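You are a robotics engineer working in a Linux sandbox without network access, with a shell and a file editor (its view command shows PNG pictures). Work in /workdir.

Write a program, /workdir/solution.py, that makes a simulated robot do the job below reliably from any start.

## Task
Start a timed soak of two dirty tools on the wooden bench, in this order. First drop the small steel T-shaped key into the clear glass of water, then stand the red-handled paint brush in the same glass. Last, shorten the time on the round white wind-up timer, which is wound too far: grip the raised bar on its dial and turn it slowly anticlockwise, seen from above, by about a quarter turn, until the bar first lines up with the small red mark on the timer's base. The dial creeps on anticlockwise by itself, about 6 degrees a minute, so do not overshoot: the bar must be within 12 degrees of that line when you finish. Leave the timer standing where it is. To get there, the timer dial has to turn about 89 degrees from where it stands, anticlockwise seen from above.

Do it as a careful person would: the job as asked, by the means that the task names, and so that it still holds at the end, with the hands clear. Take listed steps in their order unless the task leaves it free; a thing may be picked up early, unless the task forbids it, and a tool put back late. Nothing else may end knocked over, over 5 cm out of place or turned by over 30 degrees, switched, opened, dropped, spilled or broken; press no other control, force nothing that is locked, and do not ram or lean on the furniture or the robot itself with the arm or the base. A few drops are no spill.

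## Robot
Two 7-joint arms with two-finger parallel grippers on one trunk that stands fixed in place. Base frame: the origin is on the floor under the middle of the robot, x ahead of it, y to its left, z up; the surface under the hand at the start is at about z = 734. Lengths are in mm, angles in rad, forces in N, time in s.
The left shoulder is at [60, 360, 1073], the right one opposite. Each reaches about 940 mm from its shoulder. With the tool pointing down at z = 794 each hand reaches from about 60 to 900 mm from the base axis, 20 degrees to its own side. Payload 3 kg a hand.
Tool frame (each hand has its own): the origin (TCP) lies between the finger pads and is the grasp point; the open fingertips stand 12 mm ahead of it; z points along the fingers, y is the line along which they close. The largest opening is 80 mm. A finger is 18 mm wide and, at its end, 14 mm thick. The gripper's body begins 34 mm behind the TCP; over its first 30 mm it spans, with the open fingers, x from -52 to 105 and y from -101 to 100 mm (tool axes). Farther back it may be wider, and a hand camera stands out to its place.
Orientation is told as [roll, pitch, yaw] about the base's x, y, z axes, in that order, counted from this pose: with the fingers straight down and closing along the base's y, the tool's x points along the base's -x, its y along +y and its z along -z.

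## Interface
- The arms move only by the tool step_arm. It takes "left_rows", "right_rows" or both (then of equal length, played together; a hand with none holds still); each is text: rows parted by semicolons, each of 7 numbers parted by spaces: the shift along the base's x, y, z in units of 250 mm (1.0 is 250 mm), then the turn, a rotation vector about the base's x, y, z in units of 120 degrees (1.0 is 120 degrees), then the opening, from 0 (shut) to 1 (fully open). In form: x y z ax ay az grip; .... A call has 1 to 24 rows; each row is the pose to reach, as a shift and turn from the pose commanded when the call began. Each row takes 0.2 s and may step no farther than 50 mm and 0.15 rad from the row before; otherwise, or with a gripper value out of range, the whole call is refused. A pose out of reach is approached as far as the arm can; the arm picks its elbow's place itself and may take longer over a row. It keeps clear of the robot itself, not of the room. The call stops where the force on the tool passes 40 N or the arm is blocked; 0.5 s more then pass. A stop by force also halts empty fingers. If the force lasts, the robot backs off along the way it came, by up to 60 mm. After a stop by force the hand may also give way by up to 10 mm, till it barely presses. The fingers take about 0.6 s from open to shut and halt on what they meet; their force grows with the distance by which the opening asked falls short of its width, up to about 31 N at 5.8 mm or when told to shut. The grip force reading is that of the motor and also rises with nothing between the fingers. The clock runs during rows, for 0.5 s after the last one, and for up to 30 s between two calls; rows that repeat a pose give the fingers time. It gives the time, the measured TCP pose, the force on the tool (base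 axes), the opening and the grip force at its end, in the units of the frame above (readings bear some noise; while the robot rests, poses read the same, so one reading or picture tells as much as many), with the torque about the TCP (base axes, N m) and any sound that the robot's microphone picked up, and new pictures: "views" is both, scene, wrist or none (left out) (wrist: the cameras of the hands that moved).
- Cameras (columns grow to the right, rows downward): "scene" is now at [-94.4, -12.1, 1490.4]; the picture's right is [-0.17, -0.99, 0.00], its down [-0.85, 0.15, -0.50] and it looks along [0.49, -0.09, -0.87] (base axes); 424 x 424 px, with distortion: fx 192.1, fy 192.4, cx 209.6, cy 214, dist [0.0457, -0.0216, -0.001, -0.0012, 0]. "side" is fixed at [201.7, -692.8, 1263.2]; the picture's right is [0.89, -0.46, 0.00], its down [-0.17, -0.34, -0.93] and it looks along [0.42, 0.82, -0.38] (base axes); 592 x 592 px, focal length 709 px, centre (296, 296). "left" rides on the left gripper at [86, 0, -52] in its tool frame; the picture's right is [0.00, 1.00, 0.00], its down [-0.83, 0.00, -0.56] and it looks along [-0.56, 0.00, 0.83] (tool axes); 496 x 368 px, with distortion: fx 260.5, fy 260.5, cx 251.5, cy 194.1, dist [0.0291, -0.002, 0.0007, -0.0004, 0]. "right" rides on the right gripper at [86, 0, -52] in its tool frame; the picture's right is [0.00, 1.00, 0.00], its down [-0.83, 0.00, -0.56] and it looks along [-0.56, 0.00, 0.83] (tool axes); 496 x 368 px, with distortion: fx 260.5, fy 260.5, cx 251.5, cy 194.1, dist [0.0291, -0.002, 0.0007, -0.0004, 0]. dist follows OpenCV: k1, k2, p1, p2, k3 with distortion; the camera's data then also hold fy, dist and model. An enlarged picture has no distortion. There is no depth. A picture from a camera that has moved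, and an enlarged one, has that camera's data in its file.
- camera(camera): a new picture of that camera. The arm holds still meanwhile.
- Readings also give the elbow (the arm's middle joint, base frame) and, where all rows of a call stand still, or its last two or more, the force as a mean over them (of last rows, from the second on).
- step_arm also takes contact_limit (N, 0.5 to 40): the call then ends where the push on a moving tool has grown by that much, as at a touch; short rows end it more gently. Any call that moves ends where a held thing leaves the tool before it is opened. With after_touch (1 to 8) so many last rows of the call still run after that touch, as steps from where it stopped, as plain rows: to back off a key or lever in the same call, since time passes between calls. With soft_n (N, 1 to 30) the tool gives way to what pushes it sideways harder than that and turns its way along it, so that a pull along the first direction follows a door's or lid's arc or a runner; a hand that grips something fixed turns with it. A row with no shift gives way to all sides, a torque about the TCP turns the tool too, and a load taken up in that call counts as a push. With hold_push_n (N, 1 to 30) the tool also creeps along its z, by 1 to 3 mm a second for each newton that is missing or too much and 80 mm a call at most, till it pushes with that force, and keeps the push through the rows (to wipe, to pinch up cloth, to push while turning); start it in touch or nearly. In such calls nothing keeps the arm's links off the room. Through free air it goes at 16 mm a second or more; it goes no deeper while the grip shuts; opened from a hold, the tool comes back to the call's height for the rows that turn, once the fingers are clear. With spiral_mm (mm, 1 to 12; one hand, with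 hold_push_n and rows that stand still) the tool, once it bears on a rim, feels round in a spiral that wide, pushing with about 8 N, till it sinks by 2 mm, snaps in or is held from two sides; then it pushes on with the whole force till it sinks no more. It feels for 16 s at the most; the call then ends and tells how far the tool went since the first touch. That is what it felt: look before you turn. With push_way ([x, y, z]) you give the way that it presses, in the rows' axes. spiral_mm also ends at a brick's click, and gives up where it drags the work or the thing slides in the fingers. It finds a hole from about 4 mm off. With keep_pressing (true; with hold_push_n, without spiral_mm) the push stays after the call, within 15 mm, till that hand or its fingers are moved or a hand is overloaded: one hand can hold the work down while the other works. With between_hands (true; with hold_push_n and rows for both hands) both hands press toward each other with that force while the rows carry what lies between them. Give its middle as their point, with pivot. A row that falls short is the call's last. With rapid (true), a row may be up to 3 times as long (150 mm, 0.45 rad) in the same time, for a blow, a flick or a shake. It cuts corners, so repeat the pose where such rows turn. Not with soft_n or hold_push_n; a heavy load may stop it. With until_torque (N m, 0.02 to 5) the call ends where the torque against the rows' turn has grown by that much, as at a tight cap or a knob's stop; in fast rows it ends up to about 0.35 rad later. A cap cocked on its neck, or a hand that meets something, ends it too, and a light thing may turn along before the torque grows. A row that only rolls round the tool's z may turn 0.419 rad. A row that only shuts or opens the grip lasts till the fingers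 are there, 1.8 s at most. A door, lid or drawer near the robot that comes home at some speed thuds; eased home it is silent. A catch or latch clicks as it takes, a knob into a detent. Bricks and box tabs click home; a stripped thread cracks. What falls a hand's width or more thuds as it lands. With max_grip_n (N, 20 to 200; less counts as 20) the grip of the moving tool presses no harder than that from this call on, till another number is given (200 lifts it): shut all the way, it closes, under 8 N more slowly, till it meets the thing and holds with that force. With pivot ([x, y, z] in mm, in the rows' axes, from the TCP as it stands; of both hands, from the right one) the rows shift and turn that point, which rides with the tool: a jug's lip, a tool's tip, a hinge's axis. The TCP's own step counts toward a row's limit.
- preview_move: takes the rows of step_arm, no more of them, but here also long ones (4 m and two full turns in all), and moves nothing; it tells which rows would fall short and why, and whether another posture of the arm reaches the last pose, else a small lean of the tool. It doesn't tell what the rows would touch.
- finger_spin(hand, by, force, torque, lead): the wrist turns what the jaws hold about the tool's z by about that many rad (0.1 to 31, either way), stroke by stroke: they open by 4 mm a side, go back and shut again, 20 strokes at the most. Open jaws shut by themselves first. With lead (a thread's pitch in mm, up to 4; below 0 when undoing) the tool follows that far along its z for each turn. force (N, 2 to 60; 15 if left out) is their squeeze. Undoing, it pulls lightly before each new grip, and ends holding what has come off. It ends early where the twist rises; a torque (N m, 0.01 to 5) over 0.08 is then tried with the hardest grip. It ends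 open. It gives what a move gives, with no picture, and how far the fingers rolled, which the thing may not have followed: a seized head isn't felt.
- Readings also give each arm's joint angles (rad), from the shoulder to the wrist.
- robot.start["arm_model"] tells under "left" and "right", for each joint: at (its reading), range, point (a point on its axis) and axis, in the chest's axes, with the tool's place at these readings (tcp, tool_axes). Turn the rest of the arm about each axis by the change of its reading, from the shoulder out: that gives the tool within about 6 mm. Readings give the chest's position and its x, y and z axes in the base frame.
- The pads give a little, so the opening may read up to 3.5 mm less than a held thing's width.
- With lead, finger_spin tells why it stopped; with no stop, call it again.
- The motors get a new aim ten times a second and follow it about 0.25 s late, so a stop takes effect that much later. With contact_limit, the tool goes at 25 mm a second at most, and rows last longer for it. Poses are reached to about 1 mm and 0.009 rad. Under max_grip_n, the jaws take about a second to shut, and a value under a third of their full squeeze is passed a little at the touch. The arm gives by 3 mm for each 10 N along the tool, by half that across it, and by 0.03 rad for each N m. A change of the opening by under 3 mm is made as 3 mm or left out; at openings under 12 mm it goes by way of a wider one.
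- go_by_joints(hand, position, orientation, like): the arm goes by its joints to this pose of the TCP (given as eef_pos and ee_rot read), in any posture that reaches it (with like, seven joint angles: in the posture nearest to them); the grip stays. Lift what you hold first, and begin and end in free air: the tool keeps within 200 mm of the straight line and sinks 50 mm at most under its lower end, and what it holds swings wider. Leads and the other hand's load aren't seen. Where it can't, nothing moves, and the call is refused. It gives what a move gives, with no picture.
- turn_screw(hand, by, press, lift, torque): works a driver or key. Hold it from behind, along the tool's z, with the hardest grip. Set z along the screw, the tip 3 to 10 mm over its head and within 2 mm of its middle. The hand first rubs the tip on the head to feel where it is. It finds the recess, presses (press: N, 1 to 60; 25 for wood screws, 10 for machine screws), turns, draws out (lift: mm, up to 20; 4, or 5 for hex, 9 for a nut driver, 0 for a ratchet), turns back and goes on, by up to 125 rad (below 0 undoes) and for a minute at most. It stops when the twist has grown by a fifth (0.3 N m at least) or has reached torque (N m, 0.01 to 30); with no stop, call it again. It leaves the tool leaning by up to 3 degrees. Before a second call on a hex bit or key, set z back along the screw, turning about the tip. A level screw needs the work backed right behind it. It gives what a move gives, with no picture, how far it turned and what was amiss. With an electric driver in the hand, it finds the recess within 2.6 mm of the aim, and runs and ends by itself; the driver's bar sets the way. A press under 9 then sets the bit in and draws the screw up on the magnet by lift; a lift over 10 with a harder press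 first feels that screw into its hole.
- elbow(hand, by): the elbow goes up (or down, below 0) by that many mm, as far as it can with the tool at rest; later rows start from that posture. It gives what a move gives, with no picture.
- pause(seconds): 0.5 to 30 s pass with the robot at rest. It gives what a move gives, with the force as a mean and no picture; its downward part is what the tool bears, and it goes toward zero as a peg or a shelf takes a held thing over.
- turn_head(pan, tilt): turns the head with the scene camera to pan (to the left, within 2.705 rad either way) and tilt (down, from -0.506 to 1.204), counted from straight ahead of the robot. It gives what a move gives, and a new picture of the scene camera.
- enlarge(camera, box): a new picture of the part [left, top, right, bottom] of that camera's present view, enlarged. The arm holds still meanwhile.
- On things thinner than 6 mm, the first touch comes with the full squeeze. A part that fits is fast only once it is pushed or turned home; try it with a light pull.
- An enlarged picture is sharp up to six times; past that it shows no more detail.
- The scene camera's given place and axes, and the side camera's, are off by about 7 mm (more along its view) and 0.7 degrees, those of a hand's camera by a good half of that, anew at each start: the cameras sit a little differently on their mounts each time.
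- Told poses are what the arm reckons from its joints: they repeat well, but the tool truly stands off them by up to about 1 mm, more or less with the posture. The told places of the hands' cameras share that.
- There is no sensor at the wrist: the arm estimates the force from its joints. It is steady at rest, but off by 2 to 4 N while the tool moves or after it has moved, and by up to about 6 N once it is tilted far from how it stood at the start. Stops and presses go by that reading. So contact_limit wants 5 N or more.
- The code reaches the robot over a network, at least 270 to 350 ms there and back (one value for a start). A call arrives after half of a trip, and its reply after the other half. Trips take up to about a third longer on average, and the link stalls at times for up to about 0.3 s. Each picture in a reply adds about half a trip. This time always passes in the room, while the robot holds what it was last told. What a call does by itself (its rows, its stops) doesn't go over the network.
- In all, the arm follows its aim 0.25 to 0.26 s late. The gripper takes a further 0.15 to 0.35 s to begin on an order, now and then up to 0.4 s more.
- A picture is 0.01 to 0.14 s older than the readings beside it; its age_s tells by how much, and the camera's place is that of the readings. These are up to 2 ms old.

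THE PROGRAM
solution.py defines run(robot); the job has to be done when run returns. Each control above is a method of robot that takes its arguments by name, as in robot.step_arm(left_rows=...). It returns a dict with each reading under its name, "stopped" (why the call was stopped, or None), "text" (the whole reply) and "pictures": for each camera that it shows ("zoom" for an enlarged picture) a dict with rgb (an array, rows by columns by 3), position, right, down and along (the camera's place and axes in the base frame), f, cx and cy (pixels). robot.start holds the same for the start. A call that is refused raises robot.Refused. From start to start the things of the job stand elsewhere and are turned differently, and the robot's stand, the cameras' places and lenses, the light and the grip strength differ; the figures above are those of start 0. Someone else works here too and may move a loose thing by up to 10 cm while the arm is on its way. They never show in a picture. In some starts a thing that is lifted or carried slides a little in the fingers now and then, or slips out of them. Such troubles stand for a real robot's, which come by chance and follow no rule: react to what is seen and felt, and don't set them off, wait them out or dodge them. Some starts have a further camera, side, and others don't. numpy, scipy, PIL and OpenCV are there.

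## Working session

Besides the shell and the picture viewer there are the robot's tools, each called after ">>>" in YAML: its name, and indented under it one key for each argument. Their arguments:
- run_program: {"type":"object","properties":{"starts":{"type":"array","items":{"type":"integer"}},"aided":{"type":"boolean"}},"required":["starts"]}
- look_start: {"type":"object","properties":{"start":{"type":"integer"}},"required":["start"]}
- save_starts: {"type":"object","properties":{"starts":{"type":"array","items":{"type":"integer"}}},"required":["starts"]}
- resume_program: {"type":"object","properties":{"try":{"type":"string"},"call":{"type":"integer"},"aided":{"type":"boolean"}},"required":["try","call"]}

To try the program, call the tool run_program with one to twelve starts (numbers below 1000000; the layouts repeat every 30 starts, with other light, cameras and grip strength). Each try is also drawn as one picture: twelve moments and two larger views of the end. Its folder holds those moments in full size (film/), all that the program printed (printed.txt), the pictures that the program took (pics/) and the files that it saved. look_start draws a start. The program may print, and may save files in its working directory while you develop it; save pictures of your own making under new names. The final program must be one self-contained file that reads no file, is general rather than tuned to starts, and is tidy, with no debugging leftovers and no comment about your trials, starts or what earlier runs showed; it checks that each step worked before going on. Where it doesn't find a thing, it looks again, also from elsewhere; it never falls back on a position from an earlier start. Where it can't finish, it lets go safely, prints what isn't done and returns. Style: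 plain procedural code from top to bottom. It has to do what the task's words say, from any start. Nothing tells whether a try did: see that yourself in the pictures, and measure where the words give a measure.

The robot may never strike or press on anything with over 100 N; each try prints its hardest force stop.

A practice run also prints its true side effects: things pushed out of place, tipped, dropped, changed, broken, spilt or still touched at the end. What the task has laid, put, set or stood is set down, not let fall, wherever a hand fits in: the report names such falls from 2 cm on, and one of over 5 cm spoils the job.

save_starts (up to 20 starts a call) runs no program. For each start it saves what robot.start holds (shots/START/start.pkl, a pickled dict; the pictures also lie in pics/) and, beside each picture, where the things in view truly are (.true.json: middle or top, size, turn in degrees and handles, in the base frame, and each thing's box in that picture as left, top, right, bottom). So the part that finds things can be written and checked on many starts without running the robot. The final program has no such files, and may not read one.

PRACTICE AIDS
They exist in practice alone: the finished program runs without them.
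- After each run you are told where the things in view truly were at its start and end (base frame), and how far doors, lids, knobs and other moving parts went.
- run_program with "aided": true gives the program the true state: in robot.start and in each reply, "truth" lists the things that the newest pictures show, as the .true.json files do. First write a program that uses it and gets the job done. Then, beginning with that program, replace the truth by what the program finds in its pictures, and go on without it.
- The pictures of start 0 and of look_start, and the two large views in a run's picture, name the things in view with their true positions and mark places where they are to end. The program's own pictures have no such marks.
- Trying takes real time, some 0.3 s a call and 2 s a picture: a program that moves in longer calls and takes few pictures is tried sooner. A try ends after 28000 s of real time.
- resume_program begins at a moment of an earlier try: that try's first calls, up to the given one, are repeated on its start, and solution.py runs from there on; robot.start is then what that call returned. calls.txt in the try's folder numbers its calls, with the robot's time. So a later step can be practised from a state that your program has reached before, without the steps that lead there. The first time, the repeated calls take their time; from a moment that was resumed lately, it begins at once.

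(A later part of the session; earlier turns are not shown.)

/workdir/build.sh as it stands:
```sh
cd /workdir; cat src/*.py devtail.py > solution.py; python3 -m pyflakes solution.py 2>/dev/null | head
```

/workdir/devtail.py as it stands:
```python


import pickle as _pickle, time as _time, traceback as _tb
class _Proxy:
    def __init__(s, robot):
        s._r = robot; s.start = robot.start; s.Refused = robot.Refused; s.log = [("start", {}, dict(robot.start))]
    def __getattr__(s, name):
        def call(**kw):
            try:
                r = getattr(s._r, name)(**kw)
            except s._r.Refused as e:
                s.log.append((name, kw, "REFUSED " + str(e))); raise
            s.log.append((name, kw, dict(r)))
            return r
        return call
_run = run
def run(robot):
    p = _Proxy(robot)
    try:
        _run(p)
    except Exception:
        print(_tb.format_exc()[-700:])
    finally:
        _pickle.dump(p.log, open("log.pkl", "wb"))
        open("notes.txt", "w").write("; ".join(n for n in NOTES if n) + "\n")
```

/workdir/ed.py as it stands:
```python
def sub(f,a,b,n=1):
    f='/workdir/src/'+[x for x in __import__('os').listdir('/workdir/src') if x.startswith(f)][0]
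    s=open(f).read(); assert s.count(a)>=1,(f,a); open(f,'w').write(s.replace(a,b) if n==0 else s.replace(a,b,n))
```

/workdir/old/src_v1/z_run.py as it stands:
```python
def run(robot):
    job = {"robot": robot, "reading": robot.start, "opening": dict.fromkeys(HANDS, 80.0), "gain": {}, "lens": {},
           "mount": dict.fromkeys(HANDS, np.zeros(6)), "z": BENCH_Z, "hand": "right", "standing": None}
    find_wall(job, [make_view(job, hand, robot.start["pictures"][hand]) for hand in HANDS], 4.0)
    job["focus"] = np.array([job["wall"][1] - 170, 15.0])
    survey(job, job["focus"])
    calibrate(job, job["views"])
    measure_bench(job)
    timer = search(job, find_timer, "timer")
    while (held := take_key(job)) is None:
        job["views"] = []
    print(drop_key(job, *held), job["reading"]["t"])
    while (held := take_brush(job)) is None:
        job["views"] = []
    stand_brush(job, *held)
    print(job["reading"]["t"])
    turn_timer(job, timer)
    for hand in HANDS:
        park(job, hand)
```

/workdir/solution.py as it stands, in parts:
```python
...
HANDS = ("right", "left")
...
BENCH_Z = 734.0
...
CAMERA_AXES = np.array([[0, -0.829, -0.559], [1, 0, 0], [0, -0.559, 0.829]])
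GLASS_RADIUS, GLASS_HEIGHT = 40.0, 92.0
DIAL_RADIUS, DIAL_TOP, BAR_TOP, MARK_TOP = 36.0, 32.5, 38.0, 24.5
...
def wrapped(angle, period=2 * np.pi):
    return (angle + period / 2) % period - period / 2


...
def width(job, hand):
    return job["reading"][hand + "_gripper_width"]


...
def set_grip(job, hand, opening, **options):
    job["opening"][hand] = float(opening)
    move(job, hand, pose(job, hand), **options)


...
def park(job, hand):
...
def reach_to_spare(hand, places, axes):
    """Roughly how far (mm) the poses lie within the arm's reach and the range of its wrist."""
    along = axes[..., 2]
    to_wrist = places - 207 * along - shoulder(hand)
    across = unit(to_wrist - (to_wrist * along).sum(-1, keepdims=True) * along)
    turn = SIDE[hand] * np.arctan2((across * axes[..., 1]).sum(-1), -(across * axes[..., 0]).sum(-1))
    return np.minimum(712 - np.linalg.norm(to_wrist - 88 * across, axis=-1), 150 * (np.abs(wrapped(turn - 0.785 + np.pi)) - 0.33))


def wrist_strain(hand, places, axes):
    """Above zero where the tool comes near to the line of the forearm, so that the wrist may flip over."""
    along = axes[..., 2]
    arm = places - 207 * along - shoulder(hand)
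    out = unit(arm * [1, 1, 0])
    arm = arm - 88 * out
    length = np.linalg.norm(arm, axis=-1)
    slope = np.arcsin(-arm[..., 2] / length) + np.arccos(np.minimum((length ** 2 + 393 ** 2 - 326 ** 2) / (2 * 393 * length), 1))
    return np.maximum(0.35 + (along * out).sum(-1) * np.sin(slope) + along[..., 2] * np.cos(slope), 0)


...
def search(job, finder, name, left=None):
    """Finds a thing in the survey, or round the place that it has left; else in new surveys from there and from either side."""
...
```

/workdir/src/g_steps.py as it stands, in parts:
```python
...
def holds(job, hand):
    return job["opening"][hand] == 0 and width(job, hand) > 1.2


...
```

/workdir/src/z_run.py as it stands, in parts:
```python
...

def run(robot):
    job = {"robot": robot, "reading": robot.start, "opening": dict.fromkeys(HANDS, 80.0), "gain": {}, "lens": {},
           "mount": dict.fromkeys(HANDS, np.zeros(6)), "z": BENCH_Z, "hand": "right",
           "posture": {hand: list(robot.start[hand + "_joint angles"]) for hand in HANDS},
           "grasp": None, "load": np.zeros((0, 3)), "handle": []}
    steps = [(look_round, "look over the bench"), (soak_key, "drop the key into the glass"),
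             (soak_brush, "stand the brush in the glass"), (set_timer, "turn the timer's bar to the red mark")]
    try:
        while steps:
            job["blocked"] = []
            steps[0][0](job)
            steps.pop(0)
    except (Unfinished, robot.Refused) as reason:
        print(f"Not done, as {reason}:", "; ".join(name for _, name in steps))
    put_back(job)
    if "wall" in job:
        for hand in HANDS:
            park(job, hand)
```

```bash
cd /workdir && python3 - <<'E'
from ed import sub
sub('a','''GLASS_RADIUS, GLASS_HEIGHT''','''UPPER_ARM, FOREARM, WRIST_OFFSET, WRIST_TO_TCP = 326.0, 393.0, 88.0, 207.0
GLASS_RADIUS, GLASS_HEIGHT''')
sub('f','places - 207 * along','places - WRIST_TO_TCP * along',0)
sub('f','''    return np.minimum(712 - np.linalg.norm(to_wrist - 88 * across, axis=-1), 150 * (np.abs(wrapped(turn - 0.785 + np.pi)) - 0.33))
''','''    slack = UPPER_ARM + FOREARM - 7 - np.linalg.norm(to_wrist - WRIST_OFFSET * across, axis=-1)
    return np.minimum(slack, 150 * (np.abs(wrapped(turn - 0.785 + np.pi)) - 0.33))
''')
sub('f','arm = arm - 88 * out','arm = arm - WRIST_OFFSET * out')
sub('f','''    slope = np.arcsin(-arm[..., 2] / length) + np.arccos(np.minimum((length ** 2 + 393 ** 2 - 326 ** 2) / (2 * 393 * length), 1))
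''','''    bend = np.arccos(np.minimum((length ** 2 + FOREARM ** 2 - UPPER_ARM ** 2) / (2 * FOREARM * length), 1))
    slope = np.arcsin(-arm[..., 2] / length) + bend
''')
s=open('src/z_run.py').read()
i=s.index('def run(robot):'); j=s.index('    steps = [')
s=s[:i]+'''def run(robot):
    job = {"robot": robot, "reading": robot.start, "z": BENCH_Z,
           "hand": "right",                               # the hand that worked last
           "opening": dict.fromkeys(HANDS, 80.0),
           "posture": {hand: list(robot.start[hand + "_joint angles"]) for hand in HANDS},
           "mount": dict.fromkeys(HANDS, np.zeros(6)),    # how each hand's camera sits off its told place
           "gain": {}, "lens": {},
           "grasp": None,                                 # where the thing in the hand was taken from
           "load": np.zeros((0, 3)),                      # points on the thing in the hand, in tool axes
           "handle": []}                                  # columns under the handle of the brush in the glass
'''+s[j:]
open('src/z_run.py','w').write(s)
E
cat > final.sh <<'E'
cd /workdir; cat src/*.py | grep -v '# DEV' | python3 -c "
import sys
sys.stdout.write(sys.stdin.read().rstrip('\n')+'\n')" > solution.py; python3 -m pyflakes solution.py
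E
sh final.sh; wc -l solution.py; sed -n 1,36p solution.py; grep -n "note(\|LOG\|DEV\|truth\|open(" solution.py; tail -48 solution.py; python3 - <<'E'
import ast,re
src=open('/workdir/solution.py').read()
for n in ast.parse(src).body:
    names=[n.name] if isinstance(n,ast.FunctionDef) else [x.id for t in getattr(n,'targets',[]) for x in ast.walk(t) if isinstance(x,ast.Name)]
    for k in names:
        if len(re.findall(r'\b'+k+r'\b',src))<2: print('unused',k)
print([m.start() for m in re.finditer(r'\n\n\n\n',src)], [m.group(1) for m in re.finditer(r'[^\n]\n\n?def (\w+)',src) if not re.search(r'#[^\n]*\n\ndef '+m.group(1)+r'\(',src)])
E
```

```text
1321 solution.py
"""Drop the key into the glass, stand the brush in it, and turn the timer's bar to its red mark."""
import contextlib
import itertools

import cv2
import numpy as np
from scipy import ndimage as ndi
from scipy.optimize import least_squares
from scipy.spatial.transform import Rotation as Rot

HANDS = ("right", "left")
SIDE = {"right": -1, "left": 1}
UP = np.array([0.0, 0.0, 1.0])
FINGERS_DOWN = np.diag([-1.0, 1.0, -1.0])
BENCH_Z = 734.0
FIRST_LOOK_Y = 15.0                        # the search starts on the bench straight ahead
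TRAVEL = 230.0                             # height over the bench at which a hand clears everything
CARRY = 300.0                              # the same for a hand from which the brush may hang
PAD_MIDDLE = np.array([-1.5, 45.9, 3.0])   # middle of an open finger's pad as its camera sees it, in tool axes
CAMERA_AT, CAMERA_SLANT = np.array([86.0, 0.0, -52.0]), np.radians(34)
CAMERA_AXES = np.array([[0, -0.829, -0.559], [1, 0, 0], [0, -0.559, 0.829]])
UPPER_ARM, FOREARM, WRIST_OFFSET, WRIST_TO_TCP = 326.0, 393.0, 88.0, 207.0
GLASS_RADIUS, GLASS_HEIGHT = 40.0, 92.0
DIAL_RADIUS, DIAL_TOP, BAR_TOP, MARK_TOP = 36.0, 32.5, 38.0, 24.5
BRUSH_LENGTH, HANDLE_LENGTH, HANDLE_HALF_THICK = 196.0, 128.0, 4.5
HANDLE_HALF_WIDTH = np.array([[0, 5, 10, 15, 20, 30, 40, 50, 70, 90, 100, 110, 115, 120, 128],   # from the handle's tip
                              [1, 4, 6.3, 8, 9, 10, 10.3, 10, 8.5, 7, 7.5, 10, 14.5, 18.5, 19]])


class Unfinished(Exception):
    """A step of the job could not be done."""


def heading(angle):
    return np.stack([np.cos(angle), np.sin(angle), np.zeros_like(angle)], -1)

            turn_bar(job, bar + creep, -askew, False)
        else:
            return
        bar, mark = read_timer(job)
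    raise Unfinished("the timer did not come to stand with its bar at the mark")
# The job

def look_round(job):
    """Finds the wall, calibrates the cameras, measures the bench and finds the glass and the timer."""
    views = [make_view(job, hand, job["reading"]["pictures"][hand]) for hand in HANDS]
    for pitch in (0.3, -0.3, None):
        if find_wall(job, views, 4.0):
            break
        if pitch is None:
            raise Unfinished("the bench was not found")
        for hand in HANDS:
            move(job, hand, (pose(job, hand)[0] + [-60, 0, 20], tool_axes(0.0, pitch)))
            views.append(look(job, hand))
    survey(job, FIRST_LOOK_Y)
    calibrate(job, job["views"])
    measure_bench(job)
    job["glass"] = search(job, find_glass, "glass")
    job["timer"] = search(job, find_timer, "timer")


def run(robot):
    job = {"robot": robot, "reading": robot.start, "z": BENCH_Z,
           "hand": "right",                               # the hand that worked last
           "opening": dict.fromkeys(HANDS, 80.0),
           "posture": {hand: list(robot.start[hand + "_joint angles"]) for hand in HANDS},
           "mount": dict.fromkeys(HANDS, np.zeros(6)),    # how each hand's camera sits off its told place
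           "gain": {}, "lens": {},
           "grasp": None,                                 # where the thing in the hand was taken from
           "load": np.zeros((0, 3)),                      # points on the thing in the hand, in tool axes
           "handle": []}                                  # columns under the handle of the brush in the glass
    steps = [(look_round, "look over the bench"), (soak_key, "drop the key into the glass"),
             (soak_brush, "stand the brush in the glass"), (set_timer, "turn the timer's bar to the red mark")]
    try:
        while steps:
            job["blocked"] = []
            steps[0][0](job)
            steps.pop(0)
    except (Unfinished, robot.Refused) as reason:
        print(f"Not done, as {reason}:", "; ".join(name for _, name in steps))
    put_back(job)
    if "wall" in job:
        for hand in HANDS:
            park(job, hand)
[] []
python3.13: No module named pyflakes
```

```bash
cd /workdir && printf '\n\n' >> src/g_steps.py && python3 - <<'E'
from ed import sub
sub('z','''    if "wall" in job:
        for hand in HANDS:
            park(job, hand)
''','''    for hand in HANDS:
        if holds(job, hand):
            set_grip(job, hand, min(width(job, hand) + 15, 80))
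        if "wall" in job:
            park(job, hand)
''')
E
cat > lint.py <<'E'
import ast,symtable,builtins,sys
src=open('solution.py').read(); top=symtable.symtable(src,'s','exec')
G={s.get_name() for s in top.get_symbols() if s.is_assigned() or s.is_imported() or s.is_namespace()}
def walk(t):
    for s in t.get_symbols():
        if s.is_global() and s.is_referenced() and s.get_name() not in G and not hasattr(builtins,s.get_name()): print('undefined',s.get_name(),t.get_name())
    for c in t.get_children(): walk(c)
walk(top)
tree=ast.parse(src); defs={f.name:f for f in tree.body if isinstance(f,ast.FunctionDef)}
for f in defs.values():
    st={n.id for n in ast.walk(f) if isinstance(n,ast.Name) and isinstance(n.ctx,ast.Store)}|{a.arg for a in f.args.args}
    ld={n.id for n in ast.walk(f) if isinstance(n,ast.Name) and isinstance(n.ctx,ast.Load)}
    if st-ld-{'_'}: print('unused',f.name,st-ld-{'_'})
    if st&set(defs): print('shadows',f.name,st&set(defs))
for c in ast.walk(tree):
    if isinstance(c,ast.Call) and isinstance(c.func,ast.Name) and c.func.id in defs and not any(isinstance(a,ast.Starred) for a in c.args):
        a=defs[c.func.id].args; n=len(c.args)+sum(k.arg in [x.arg for x in a.args] for k in c.keywords)
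        if n<len(a.args)-len(a.defaults) or (len(c.args)>len(a.args) and not a.vararg): print('arity',c.func.id,c.lineno)
E
sed -i 's/python3 -m pyflakes solution.py.*/python3 lint.py/' final.sh; sed -i 's/; python3 -m pyflakes.*//' build.sh; sh final.sh; grep -n -B3 -A1 "^# " solution.py | head -70 | grep -c '^[0-9]*-$'
```

```text
shadows find_wall {'run'}
unused read_timer {'attempt'}
33
```

```bash
cd /workdir && python3 - <<'E'
from ed import sub
sub('d','''        run = before - np.minimum.accumulate(before)
        if run.max() > best[0]:
            best = (run.max(), normal, (run.argmax() + 0.5) * step)
''','''        stretch = before - np.minimum.accumulate(before)
        if stretch.max() > best[0]:
            best = (stretch.max(), normal, (stretch.argmax() + 0.5) * step)
''')
sub('g','''    for attempt in range(3):
        for turn, slant in''','''    for _ in range(3):
        for turn, slant in''')
E
sh final.sh; cp -r src old/src_v5; cp solution.py old/final_v5.py; md5sum solution.py
```

```text
e355723e4aab77276e0602de5fa7a23e  solution.py
```

>>> run_program:
  starts: [1021,1024,1027,1029,1030,1032]

```text
start 1021: the program ran to its end; ended at 210 s after 103 calls; force stops 0; side effects: none; picture: runs/032_start1021/film.png
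truly, at the start (base frame, mm): small steel t key middle [602.0, -79.0, 738.0], turned -5.0 degrees; glass tumbler middle [595.0, -8.0, 780.0], turned -90.0 degrees; medium red paint brush middle [641.0, 116.0, 741.0], turned 31.0 degrees; timer dial middle [717.0, -113.0, 763.0], turned to 268.8 degrees (shut 0.0, open 330.0); brown capacitor middle [690.0, -215.0, 757.0], turned -64.0 degrees; keyboard power slider middle [676.0, -195.0, 751.0], slid to 0.0 (shut 0.0, open 5.0); brown capacitor middle [699.0, -211.0, 757.0], turned -63.0 degrees; black webbing strap middle [617.0, 261.0, 743.0], its own corners [[614.0, 134.0, 735.0], [606.0, 294.0, 747.0], [587.0, 318.0, 741.0], [584.0, 141.0, 735.0]], 88% lying open; grey aaa battery middle [691.0, -161.0, 747.0], turned -63.0 degrees; green aaa battery middle [711.0, -200.0, 747.0], turned -63.0 degrees; black and red screwdriver middle [661.0, -382.0, 749.0], turned -53.0 degrees; black keyboard middle [696.0, -271.0, 745.0], turned -63.0 degrees; round wind-up timer middle [717.0, -113.0, 747.0], turned -63.0 degrees; pale grey light switch middle [627.0, 298.0, 740.0], turned -73.0 degrees; black power adapter middle [651.0, 61.0, 749.0], turned 176.0 degrees; big led bulb middle [720.0, 115.0, 766.0], turned -76.0 degrees
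truly, at the end (base frame, mm): small steel t key middle [594.0, -7.0, 750.0], turned -32.0 degrees; glass tumbler middle [595.0, -8.0, 780.0], turned -90.0 degrees; medium red paint brush middle [572.0, 20.0, 832.0], turned -51.0 degrees; timer dial middle [718.0, -113.0, 763.0], turned to 184.0 degrees (shut 0.0, open 330.0); junction box lid middle [582.0, -459.0, 758.0], turned -134.0 degrees; black aerial middle [570.0, 450.0, 740.0], turned -90.0 degrees; white junction box middle [579.0, -455.0, 745.0], turned -134.0 degrees; black and red screwdriver middle [661.0, -382.0, 749.0], turned -53.0 degrees; blue plastic clip middle [599.0, -598.0, 744.0], turned -90.0 degrees; white card insert middle [630.0, 610.0, 763.0], turned -167.0 degrees; pale grey light switch middle [627.0, 298.0, 740.0], turned -73.0 degrees; black trim bar middle [688.0, 557.0, 741.0], turned -159.0 degrees; black webbing strap middle [617.0, 262.0, 743.0], its own corners [[614.0, 134.0, 735.0], [606.0, 295.0, 747.0], [587.0, 318.0, 741.0], [584.0, 141.0, 735.0]], 88% lying open; round yellow sticker middle [746.0, 470.0, 762.0], its own corners [[735.0, 481.0, 762.0], [735.0, 459.0, 762.0], [761.0, 459.0, 762.0], [761.0, 481.0, 762.0]], 100% lying open; clear case lid middle [752.0, -500.0, 760.0], turned to -0.0 degrees (shut 0.0, open 150.0); white power adapter middle [746.0, 471.0, 748.0], turned -90.0 degrees
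truly, parts that move: timer dial turns from 0 (shut) to 330 (open) degrees: 268.8 at the start, 184 to 268.8 on the way, 184 at the end; keyboard power slider slides from 0 (shut) to 5 (open) mm: 0 at the start, 0 to 0 on the way, 0 at the end; clear case lid turns from 0 (shut) to 150 (open) degrees: -0 at the start, -0 to -0 on the way, -0 at the end; keyboard battery spring slides from 0 (shut) to 6 (open) mm: 2.6 at the start, 2.6 to 2.6 on the way, 2.6 at the end; carriage guide rod slides from 0 (shut) to 26 (open) mm: 0 at the start, 0 to 0 on the way, 0 at the end

start 1024: the program ran to its end; ended at 208 s after 98 calls; force stops 0; side effects: none; picture: runs/032_start1024/film.png
truly, at the start (base frame, mm): small steel t key middle [586.0, -30.0, 738.0], turned 5.0 degrees; glass tumbler middle [595.0, 42.0, 780.0], turned -90.0 degrees; medium red paint brush middle [641.0, 166.0, 741.0], turned 31.0 degrees; timer dial middle [717.0, -63.0, 763.0], turned to 268.8 degrees (shut 0.0, open 330.0); brown capacitor middle [690.0, -165.0, 757.0], turned -64.0 degrees; brown capacitor middle [699.0, -161.0, 757.0], turned -63.0 degrees; keyboard power slider middle [676.0, -145.0, 751.0], slid to 0.0 (shut 0.0, open 5.0); green aaa battery middle [711.0, -150.0, 747.0], turned -63.0 degrees; grey aaa battery middle [691.0, -111.0, 747.0], turned -63.0 degrees; black keyboard middle [696.0, -221.0, 745.0], turned -63.0 degrees; black and red screwdriver middle [661.0, -332.0, 749.0], turned -53.0 degrees; round wind-up timer middle [717.0, -63.0, 747.0], turned -63.0 degrees; carriage guide rod middle [791.0, -245.0, 752.0], slid to 0.0 (shut 0.0, open 26.0); black lens carriage middle [798.0, -175.0, 748.0], turned -90.0 degrees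; black webbing strap middle [617.0, 311.0, 743.0], its own corners [[614.0, 184.0, 735.0], [606.0, 344.0, 747.0], [587.0, 368.0, 741.0], [584.0, 191.0, 735.0]], 88% lying open; pale grey light switch middle [627.0, 348.0, 740.0], turned -73.0 degrees
truly, at the end (base frame, mm): small steel t key middle [595.0, 40.0, 750.0], turned 41.0 degrees; glass tumbler middle [595.0, 42.0, 780.0], turned -90.0 degrees; medium red paint brush middle [579.0, 71.0, 829.0], turned -61.0 degrees; timer dial middle [717.0, -62.0, 763.0], turned to 182.5 degrees (shut 0.0, open 330.0); junction box lid middle [582.0, -409.0, 758.0], turned -134.0 degrees; white junction box middle [579.0, -405.0, 745.0], turned -134.0 degrees; black aerial middle [570.0, 500.0, 740.0], turned -90.0 degrees; blue plastic clip middle [599.0, -548.0, 744.0], turned -90.0 degrees; pale grey light switch middle [627.0, 348.0, 740.0], turned -73.0 degrees; black webbing strap middle [617.0, 312.0, 743.0], its own corners [[614.0, 184.0, 735.0], [606.0, 345.0, 747.0], [587.0, 368.0, 741.0], [584.0, 191.0, 735.0]], 88% lying open; black and red screwdriver middle [661.0, -332.0, 749.0], turned -53.0 degrees; clear case lid middle [752.0, -450.0, 760.0], turned to -0.0 degrees (shut 0.0, open 150.0); round yellow sticker middle [746.0, 520.0, 762.0], its own corners [[735.0, 531.0, 762.0], [735.0, 509.0, 762.0], [761.0, 509.0, 762.0], [761.0, 531.0, 762.0]], 100% lying open; white card insert middle [630.0, 660.0, 763.0], turned -167.0 degrees; small black speaker middle [744.0, -444.0, 746.0], turned 174.0 degrees; black trim bar middle [688.0, 607.0, 741.0], turned -159.0 degrees
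truly, parts that move: timer dial turns from 0 (shut) to 330 (open) degrees: 268.8 at the start, 182.5 to 268.8 on the way, 182.5 at the end; keyboard power slider slides from 0 (shut) to 5 (open) mm: 0 at the start, 0 to 0 on the way, 0 at the end; carriage guide rod slides from 0 (shut) to 26 (open) mm: 0 at the start, 0 to 0 on the way, 0 at the end; clear case lid turns from 0 (shut) to 150 (open) degrees: -0 at the start, -0 to -0 on the way, -0 at the end; keyboard battery spring slides from 0 (shut) to 6 (open) mm: 2.6 at the start, 2.6 to 2.6 on the way, 2.6 at the end

start 1027: the program ran to its end; ended at 202 s after 97 calls; force stops 0; side effects: none; picture: runs/032_start1027/film.png
truly, at the start (base frame, mm): small steel t key middle [499.0, -199.0, 738.0], turned -94.0 degrees; glass tumbler middle [545.0, -8.0, 780.0], turned -90.0 degrees; medium red paint brush middle [591.0, 117.0, 741.0], turned 31.0 degrees; timer dial middle [667.0, -113.0, 763.0], turned to 268.9 degrees (shut 0.0, open 330.0); black webbing strap middle [566.0, 262.0, 743.0], its own corners [[564.0, 135.0, 735.0], [556.0, 295.0, 747.0], [537.0, 318.0, 741.0], [534.0, 142.0, 735.0]], 88% lying open; pale grey light switch middle [577.0, 298.0, 740.0], turned -73.0 degrees; black power adapter middle [601.0, 61.0, 749.0], turned 176.0 degrees; big led bulb middle [670.0, 115.0, 766.0], turned -76.0 degrees; black and red screwdriver middle [611.0, -382.0, 749.0], turned -53.0 degrees; brown capacitor middle [640.0, -215.0, 757.0], turned -64.0 degrees; brown capacitor middle [649.0, -210.0, 757.0], turned -63.0 degrees; keyboard power slider middle [626.0, -195.0, 751.0], slid to 0.0 (shut 0.0, open 5.0); black keyboard middle [646.0, -271.0, 745.0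], turned -63.0 degrees; blue bottle opener middle [696.0, 257.0, 736.0], turned -150.0 degrees; green aaa battery middle [661.0, -200.0, 747.0], turned -63.0 degrees; grey aaa battery middle [641.0, -161.0, 747.0], turned -63.0 degrees
truly, at the end (base frame, mm): small steel t key middle [545.0, -7.0, 750.0], turned -95.0 degrees; glass tumbler middle [545.0, -8.0, 780.0], turned -90.0 degrees; medium red paint brush middle [530.0, 26.0, 835.0], turned -63.0 degrees; timer dial middle [665.0, -113.0, 763.0], turned to 183.4 degrees (shut 0.0, open 330.0); junction box lid middle [532.0, -459.0, 758.0], turned -134.0 degrees; black aerial middle [520.0, 450.0, 740.0], turned -90.0 degrees; white junction box middle [529.0, -455.0, 745.0], turned -134.0 degrees; black and red screwdriver middle [611.0, -382.0, 749.0], turned -53.0 degrees; blue plastic clip middle [549.0, -598.0, 744.0], turned -90.0 degrees; white card insert middle [580.0, 610.0, 763.0], turned -167.0 degrees; pale grey light switch middle [577.0, 298.0, 740.0], turned -73.0 degrees; black webbing strap middle [566.0, 262.0, 743.0], its own corners [[564.0, 135.0, 735.0], [556.0, 295.0, 747.0], [537.0, 318.0, 741.0], [534.0, 142.0, 735.0]], 88% lying open; black trim bar middle [638.0, 557.0, 741.0], turned -159.0 degrees; round yellow sticker middle [696.0, 470.0, 762.0], its own corners [[685.0, 481.0, 762.0], [685.0, 459.0, 762.0], [711.0, 459.0, 762.0], [711.0, 481.0, 762.0]], 100% lying open; clear case lid middle [702.0, -500.0, 760.0], turned to -0.0 degrees (shut 0.0, open 150.0); small black speaker middle [694.0, -494.0, 746.0], turned 174.0 degrees
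truly, parts that move: timer dial turns from 0 (shut) to 330 (open) degrees: 268.9 at the start, 183.4 to 268.9 on the way, 183.4 at the end; keyboard power slider slides from 0 (shut) to 5 (open) mm: 0 at the start, 0 to 0 on the way, 0 at the end; clear case lid turns from 0 (shut) to 150 (open) degrees: -0 at the start, -0 to -0 on the way, -0 at the end; keyboard battery spring slides from 0 (shut) to 6 (open) mm: 2.6 at the start, 2.6 to 2.6 on the way, 2.6 at the end; carriage guide rod slides from 0 (shut) to 26 (open) mm: 0 at the start, 0 to 0 on the way, 0 at the end

start 1029: the program ran to its end; ended at 218 s after 101 calls; force stops 0; side effects: none; picture: runs/032_start1029/film.png
truly, at the start (base frame, mm): small steel t key middle [727.0, 39.0, 738.0], turned 62.0 degrees; glass tumbler middle [619.0, 26.0, 780.0], turned -88.0 degrees; medium red paint brush middle [691.0, 166.0, 741.0], turned 31.0 degrees; timer dial middle [767.0, -63.0, 763.0], turned to 268.8 degrees (shut 0.0, open 330.0); black webbing strap middle [667.0, 311.0, 743.0], its own corners [[664.0, 184.0, 735.0], [656.0, 344.0, 747.0], [637.0, 368.0, 741.0], [634.0, 191.0, 735.0]], 88% lying open; pale grey light switch middle [677.0, 348.0, 740.0], turned -73.0 degrees; big led bulb middle [770.0, 165.0, 766.0], turned -76.0 degrees; black power adapter middle [701.0, 111.0, 749.0], turned 176.0 degrees; blue bottle opener middle [796.0, 307.0, 736.0], turned -150.0 degrees; red perfume bottle middle [821.0, 379.0, 749.0], turned 35.0 degrees; black aerial middle [620.0, 500.0, 740.0], turned -90.0 degrees; grey battery cover middle [840.0, 133.0, 741.0], turned -133.0 degrees; round yellow sticker middle [796.0, 520.0, 762.0], its own corners [[785.0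, 531.0, 762.0], [785.0, 509.0, 762.0], [811.0, 509.0, 762.0], [811.0, 531.0, 762.0]], 100% lying open; black and red screwdriver middle [711.0, -332.0, 749.0], turned -53.0 degrees; white power adapter middle [796.0, 521.0, 748.0], turned -90.0 degrees; junction box lid middle [632.0, -409.0, 758.0], turned -134.0 degrees
truly, at the end (base frame, mm): small steel t key middle [618.0, 25.0, 750.0], turned 63.0 degrees; glass tumbler middle [619.0, 26.0, 780.0], turned -88.0 degrees; medium red paint brush middle [603.0, 54.0, 829.0], turned -61.0 degrees; timer dial middle [765.0, -62.0, 763.0], turned to 183.3 degrees (shut 0.0, open 330.0); junction box lid middle [632.0, -409.0, 758.0], turned -134.0 degrees; white junction box middle [629.0, -405.0, 745.0], turned -134.0 degrees; black aerial middle [620.0, 500.0, 740.0], turned -90.0 degrees; blue plastic clip middle [649.0, -548.0, 744.0], turned -90.0 degrees; pale grey light switch middle [677.0, 348.0, 740.0], turned -73.0 degrees; black webbing strap middle [667.0, 311.0, 743.0], its own corners [[664.0, 184.0, 735.0], [656.0, 345.0, 747.0], [637.0, 368.0, 741.0], [634.0, 191.0, 735.0]], 88% lying open; black and red screwdriver middle [711.0, -332.0, 749.0], turned -53.0 degrees; clear case lid middle [802.0, -450.0, 760.0], turned to -0.0 degrees (shut 0.0, open 150.0); small black speaker middle [794.0, -444.0, 746.0], turned 174.0 degrees; round yellow sticker middle [796.0, 520.0, 762.0], its own corners [[785.0, 531.0, 762.0], [785.0, 509.0, 762.0], [811.0, 509.0, 762.0], [811.0, 531.0, 762.0]], 100% lying open; white card insert middle [680.0, 660.0, 763.0], turned -167.0 degrees; clear plastic case middle [802.0, -450.0, 746.0], turned 174.0 degrees
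truly, parts that move: timer dial turns from 0 (shut) to 330 (open) degrees: 268.8 at the start, 183.3 to 268.8 on the way, 183.3 at the end; clear case lid turns from 0 (shut) to 150 (open) degrees: -0 at the start, -0 to -0 on the way, -0 at the end; keyboard power slider slides from 0 (shut) to 5 (open) mm: 0 at the start, 0 to 0 on the way, 0 at the end; keyboard battery spring slides from 0 (shut) to 6 (open) mm: 2.6 at the start, 2.6 to 2.6 on the way, 2.6 at the end; carriage guide rod slides from 0 (shut) to 26 (open) mm: 0 at the start, 0 to 0 on the way, 0 at the end

start 1030: the program ran to its end; ended at 336 s after 168 calls; force stops 0; side effects: none; picture: runs/032_start1030/film.png
truly, at the start (base frame, mm): small steel t key middle [727.0, -11.0, 738.0], turned 80.0 degrees; glass tumbler middle [641.0, -43.0, 780.0], turned 26.0 degrees; medium red paint brush middle [691.0, 116.0, 741.0], turned 31.0 degrees; timer dial middle [767.0, -113.0, 763.0], turned to 268.8 degrees (shut 0.0, open 330.0); black and red screwdriver middle [711.0, -382.0, 749.0], turned -53.0 degrees; junction box lid middle [632.0, -459.0, 758.0], turned -134.0 degrees; white junction box middle [629.0, -455.0, 745.0], turned -134.0 degrees; brown capacitor middle [740.0, -215.0, 757.0], turned -64.0 degrees; black keyboard middle [746.0, -271.0, 745.0], turned -63.0 degrees; keyboard power slider middle [726.0, -195.0, 751.0], slid to 0.0 (shut 0.0, open 5.0); brown capacitor middle [749.0, -211.0, 757.0], turned -63.0 degrees; black webbing strap middle [667.0, 261.0, 743.0], its own corners [[664.0, 134.0, 735.0], [656.0, 294.0, 747.0], [637.0, 318.0, 741.0], [634.0, 141.0, 735.0]], 88% lying open; pale grey light switch middle [677.0, 298.0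, 740.0], turned -73.0 degrees; green aaa battery middle [761.0, -200.0, 747.0], turned -63.0 degrees; grey aaa battery middle [741.0, -161.0, 747.0], turned -63.0 degrees; carriage guide rod middle [841.0, -295.0, 752.0], slid to 0.0 (shut 0.0, open 26.0)
truly, at the end (base frame, mm): small steel t key middle [726.0, -85.0, 738.0], turned 91.0 degrees; glass tumbler middle [641.0, -43.0, 780.0], turned 26.0 degrees; medium red paint brush middle [691.0, 116.0, 741.0], turned 31.0 degrees; timer dial middle [768.0, -115.0, 763.0], turned to 235.3 degrees (shut 0.0, open 330.0); junction box lid middle [632.0, -459.0, 758.0], turned -134.0 degrees; black aerial middle [620.0, 450.0, 740.0], turned -90.0 degrees; white junction box middle [629.0, -455.0, 745.0], turned -134.0 degrees; black and red screwdriver middle [711.0, -382.0, 749.0], turned -53.0 degrees; blue plastic clip middle [649.0, -598.0, 744.0], turned -90.0 degrees; white card insert middle [680.0, 610.0, 763.0], turned -167.0 degrees; pale grey light switch middle [677.0, 298.0, 740.0], turned -73.0 degrees; black trim bar middle [738.0, 557.0, 741.0], turned -159.0 degrees; black webbing strap middle [667.0, 261.0, 743.0], its own corners [[664.0, 134.0, 735.0], [656.0, 294.0, 747.0], [637.0, 318.0, 741.0], [634.0, 141.0, 735.0]], 88% lying open; round yellow sticker middle [796.0, 470.0, 762.0], its own corners [[785.0, 481.0, 762.0], [785.0, 459.0, 762.0], [811.0, 459.0, 762.0], [811.0, 481.0, 762.0]], 100% lying open; clear case lid middle [802.0, -500.0, 760.0], turned to -0.0 degrees (shut 0.0, open 150.0); small black speaker middle [794.0, -494.0, 746.0], turned 174.0 degrees
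truly, parts that move: timer dial turns from 0 (shut) to 330 (open) degrees: 268.8 at the start, 235.3 to 268.8 on the way, 235.3 at the end; keyboard power slider slides from 0 (shut) to 5 (open) mm: 0 at the start, 0 to 0 on the way, 0 at the end; carriage guide rod slides from 0 (shut) to 26 (open) mm: 0 at the start, 0 to 0 on the way, 0 at the end; clear case lid turns from 0 (shut) to 150 (open) degrees: -0 at the start, -0 to -0 on the way, -0 at the end; keyboard battery spring slides from 0 (shut) to 6 (open) mm: 2.6 at the start, 2.6 to 2.6 on the way, 2.6 at the end
Not done, as the key did not get into the glass: drop the key into the glass; stand the brush in the glass; turn the timer's bar to the red mark

start 1032: the program ran to its end; ended at 206 s after 98 calls; force stops 0; side effects: none; picture: runs/032_start1032/film.png
truly, at the start (base frame, mm): small steel t key middle [530.0, -87.0, 738.0], turned 0.0 degrees; glass tumbler middle [545.0, -8.0, 780.0], turned -90.0 degrees; medium red paint brush middle [591.0, 117.0, 741.0], turned 31.0 degrees; timer dial middle [667.0, -113.0, 763.0], turned to 268.8 degrees (shut 0.0, open 330.0); brown capacitor middle [640.0, -215.0, 757.0], turned -64.0 degrees; black webbing strap middle [566.0, 262.0, 743.0], its own corners [[564.0, 135.0, 735.0], [556.0, 295.0, 747.0], [537.0, 318.0, 741.0], [534.0, 142.0, 735.0]], 88% lying open; brown capacitor middle [649.0, -210.0, 757.0], turned -63.0 degrees; black and red screwdriver middle [611.0, -382.0, 749.0], turned -53.0 degrees; black keyboard middle [646.0, -271.0, 745.0], turned -63.0 degrees; keyboard power slider middle [626.0, -195.0, 751.0], slid to 0.0 (shut 0.0, open 5.0); pale grey light switch middle [577.0, 298.0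, 740.0], turned -73.0 degrees; green aaa battery middle [661.0, -200.0, 747.0], turned -63.0 degrees; grey aaa battery middle [641.0, -161.0, 747.0], turned -63.0 degrees; carriage guide rod middle [741.0, -295.0, 752.0], slid to 0.0 (shut 0.0, open 26.0); black lens carriage middle [748.0, -225.0, 748.0], turned -90.0 degrees; junction box lid middle [532.0, -459.0, 758.0], turned -134.0 degrees
truly, at the end (base frame, mm): small steel t key middle [544.0, -9.0, 750.0], turned 32.0 degrees; glass tumbler middle [545.0, -8.0, 780.0], turned -90.0 degrees; medium red paint brush middle [526.0, 19.0, 828.0], turned -55.0 degrees; timer dial middle [667.0, -113.0, 763.0], turned to 183.0 degrees (shut 0.0, open 330.0); junction box lid middle [532.0, -459.0, 758.0], turned -134.0 degrees; white junction box middle [529.0, -455.0, 745.0], turned -134.0 degrees; black aerial middle [520.0, 450.0, 740.0], turned -90.0 degrees; black and red screwdriver middle [611.0, -382.0, 749.0], turned -53.0 degrees; blue plastic clip middle [549.0, -598.0, 744.0], turned -90.0 degrees; white card insert middle [580.0, 610.0, 763.0], turned -167.0 degrees; pale grey light switch middle [577.0, 298.0, 740.0], turned -73.0 degrees; black trim bar middle [638.0, 557.0, 741.0], turned -159.0 degrees; black webbing strap middle [566.0, 262.0, 743.0], its own corners [[564.0, 135.0, 735.0], [556.0, 295.0, 747.0], [537.0, 318.0, 741.0], [534.0, 142.0, 735.0]], 88% lying open; round yellow sticker middle [696.0, 470.0, 762.0], its own corners [[685.0, 481.0, 762.0], [685.0, 459.0, 762.0], [711.0, 459.0, 762.0], [711.0, 481.0, 762.0]], 100% lying open; clear case lid middle [702.0, -500.0, 760.0], turned to -0.0 degrees (shut 0.0, open 150.0); small black speaker middle [694.0, -494.0, 746.0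], turned 174.0 degrees
truly, parts that move: timer dial turns from 0 (shut) to 330 (open) degrees: 268.8 at the start, 183 to 268.8 on the way, 183 at the end; keyboard power slider slides from 0 (shut) to 5 (open) mm: 0 at the start, 0 to 0 on the way, 0 at the end; carriage guide rod slides from 0 (shut) to 26 (open) mm: 0 at the start, 0 to 0 on the way, 0 at the end; clear case lid turns from 0 (shut) to 150 (open) degrees: -0 at the start, -0 to -0 on the way, -0 at the end; keyboard battery spring slides from 0 (shut) to 6 (open) mm: 2.6 at the start, 2.6 to 2.6 on the way, 2.6 at the end
```

```bash
cd /workdir && sh build.sh
```

```text
(no output)
```

>>> run_program:
  starts: [1030]
  aided: true

```text
start 1030: the program ran to its end; ended at 277 s after 133 calls; force stops 0; side effects: none; picture: runs/033_start1030/film.png
truly, at the start (base frame, mm): small steel t key middle [727.0, -11.0, 738.0], turned 80.0 degrees; glass tumbler middle [641.0, -43.0, 780.0], turned 26.0 degrees; medium red paint brush middle [691.0, 116.0, 741.0], turned 31.0 degrees; timer dial middle [767.0, -113.0, 763.0], turned to 268.8 degrees (shut 0.0, open 330.0); black and red screwdriver middle [711.0, -382.0, 749.0], turned -53.0 degrees; junction box lid middle [632.0, -459.0, 758.0], turned -134.0 degrees; white junction box middle [629.0, -455.0, 745.0], turned -134.0 degrees; brown capacitor middle [740.0, -215.0, 757.0], turned -64.0 degrees; black keyboard middle [746.0, -271.0, 745.0], turned -63.0 degrees; keyboard power slider middle [726.0, -195.0, 751.0], slid to 0.0 (shut 0.0, open 5.0); brown capacitor middle [749.0, -211.0, 757.0], turned -63.0 degrees; black webbing strap middle [667.0, 261.0, 743.0], its own corners [[664.0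, 134.0, 735.0], [656.0, 294.0, 747.0], [637.0, 318.0, 741.0], [634.0, 141.0, 735.0]], 88% lying open; pale grey light switch middle [677.0, 298.0, 740.0], turned -73.0 degrees; green aaa battery middle [761.0, -200.0, 747.0], turned -63.0 degrees; grey aaa battery middle [741.0, -161.0, 747.0], turned -63.0 degrees; carriage guide rod middle [841.0, -295.0, 752.0], slid to 0.0 (shut 0.0, open 26.0)
truly, at the end (base frame, mm): small steel t key middle [640.0, -44.0, 750.0], turned 74.0 degrees; glass tumbler middle [641.0, -43.0, 780.0], turned 26.0 degrees; medium red paint brush middle [625.0, -14.0, 828.0], turned -62.0 degrees; timer dial middle [766.0, -113.0, 763.0], turned to 182.2 degrees (shut 0.0, open 330.0); junction box lid middle [632.0, -459.0, 758.0], turned -134.0 degrees; black aerial middle [620.0, 450.0, 740.0], turned -90.0 degrees; white junction box middle [629.0, -455.0, 745.0], turned -134.0 degrees; black and red screwdriver middle [711.0, -382.0, 749.0], turned -53.0 degrees; blue plastic clip middle [649.0, -598.0, 744.0], turned -90.0 degrees; white card insert middle [680.0, 610.0, 763.0], turned -167.0 degrees; pale grey light switch middle [677.0, 298.0, 740.0], turned -73.0 degrees; black trim bar middle [738.0, 557.0, 741.0], turned -159.0 degrees; black webbing strap middle [667.0, 261.0, 743.0], its own corners [[664.0, 134.0, 735.0], [656.0, 294.0, 747.0], [637.0, 318.0, 741.0], [634.0, 141.0, 735.0]], 88% lying open; round yellow sticker middle [796.0, 470.0, 762.0], its own corners [[785.0, 481.0, 762.0], [785.0, 459.0, 762.0], [811.0, 459.0, 762.0], [811.0, 481.0, 762.0]], 100% lying open; clear case lid middle [802.0, -500.0, 760.0], turned to -0.0 degrees (shut 0.0, open 150.0); small black speaker middle [794.0, -494.0,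 746.0], turned 174.0 degrees
truly, parts that move: timer dial turns from 0 (shut) to 330 (open) degrees: 268.8 at the start, 182.2 to 268.8 on the way, 182.2 at the end; keyboard power slider slides from 0 (shut) to 5 (open) mm: 0 at the start, 0 to 0 on the way, 0 at the end; carriage guide rod slides from 0 (shut) to 26 (open) mm: 0 at the start, 0 to 0 on the way, 0 at the end; clear case lid turns from 0 (shut) to 150 (open) degrees: -0 at the start, -0 to -0 on the way, -0 at the end; keyboard battery spring slides from 0 (shut) to 6 (open) mm: 2.6 at the start, 2.6 to 2.6 on the way, 2.6 at the end
```

```bash
cd /workdir && ls && wc -l src/* && cat runs/032_start1030/printed.txt | head -50 && cat runs/033_start1030/notes.txt | head -80
```

```text
blocked.py
build.sh
calls.py
devtail.py
ed.py
final.sh
grasps.py
kit.py
lib.py
lint.py
mont.py
old
per.py
per2.py
pics
plan.py
rep.py
runs
shots
solution.py
src
start0
t2.py
t3.py
t5.py
t6.py
u1.py
u2.py
u3.py
u4.py
u5.py
u6.py
u7.py
u8.py
u9.py
v1.py
v2.py
v3.py
v4.py
v5.py
view
x1.py
x2.py
x3.py
x4.py
x5.py
x6.py
x7.py
x8.py
   51 src/a_head.py
  106 src/b_move.py
  203 src/c_view.py
  118 src/d_bench.py
  192 src/e_find.py
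  154 src/f_plan.py
  491 src/g_steps.py
   47 src/z_run.py
 1362 total
Not done, as the key did not get into the glass: drop the key into the glass; stand the brush in the glass; turn the timer's bar to the red mark

KEY t48 [725,-12,739] [0.83]; near True; l m7 s35; a4 s-10 p-18 y70 o21 r9; seen [0,-1] [0.84]; touch -0.9; w 0.0 F22 up-0.1; EMPTY; G [-1,-1] [0.77]; 
KEY t103 [767,-50,739] [0.78]; r m-1 s17; a4 s-30 p0 y53 o25 r3; touch -1.0; w 4.9 F28 up0.0; glass [1,1] [0.64]; drop [15,-35] r26; rim [1,1] [0.73]; in [-1,1] [0.84]; 
BRUSH t142 [607,65,740] [0.59]; r m10 s53; a27 s12 p-5 y43 o31 r5; seen 1.4 [0.95]; touch -1.0; w 18.5 F28 up-0.4; glass [0,0] [0.8]; lean 120 n0; watch 170; watch 120; held [-3,-1,6] [0.82]; rim [-1,-0] [0.77]; low -0 none; held [0,0,-13] [0.63]; rim [-1,1] [0.56]; end [12,-22,12]; end [12,-23,13]; 
DIAL t212 [766,-113] [50,117]; r m20 s46; q1 p0 sh1.0 r13; touch -1.3; w 37.1; T -0.26 F [1.1, 2.1, 31.8] z-2.7; 
DIAL t243 [765,-113] [98,124]; r m29 s47; q0 p0 sh1.0 r14; touch -1.6; w 4.5; T 0.01 F [-2.0, -0.4, 30.3] z-2.6; 
DIAL t272 [765,-112] [122,124]
```

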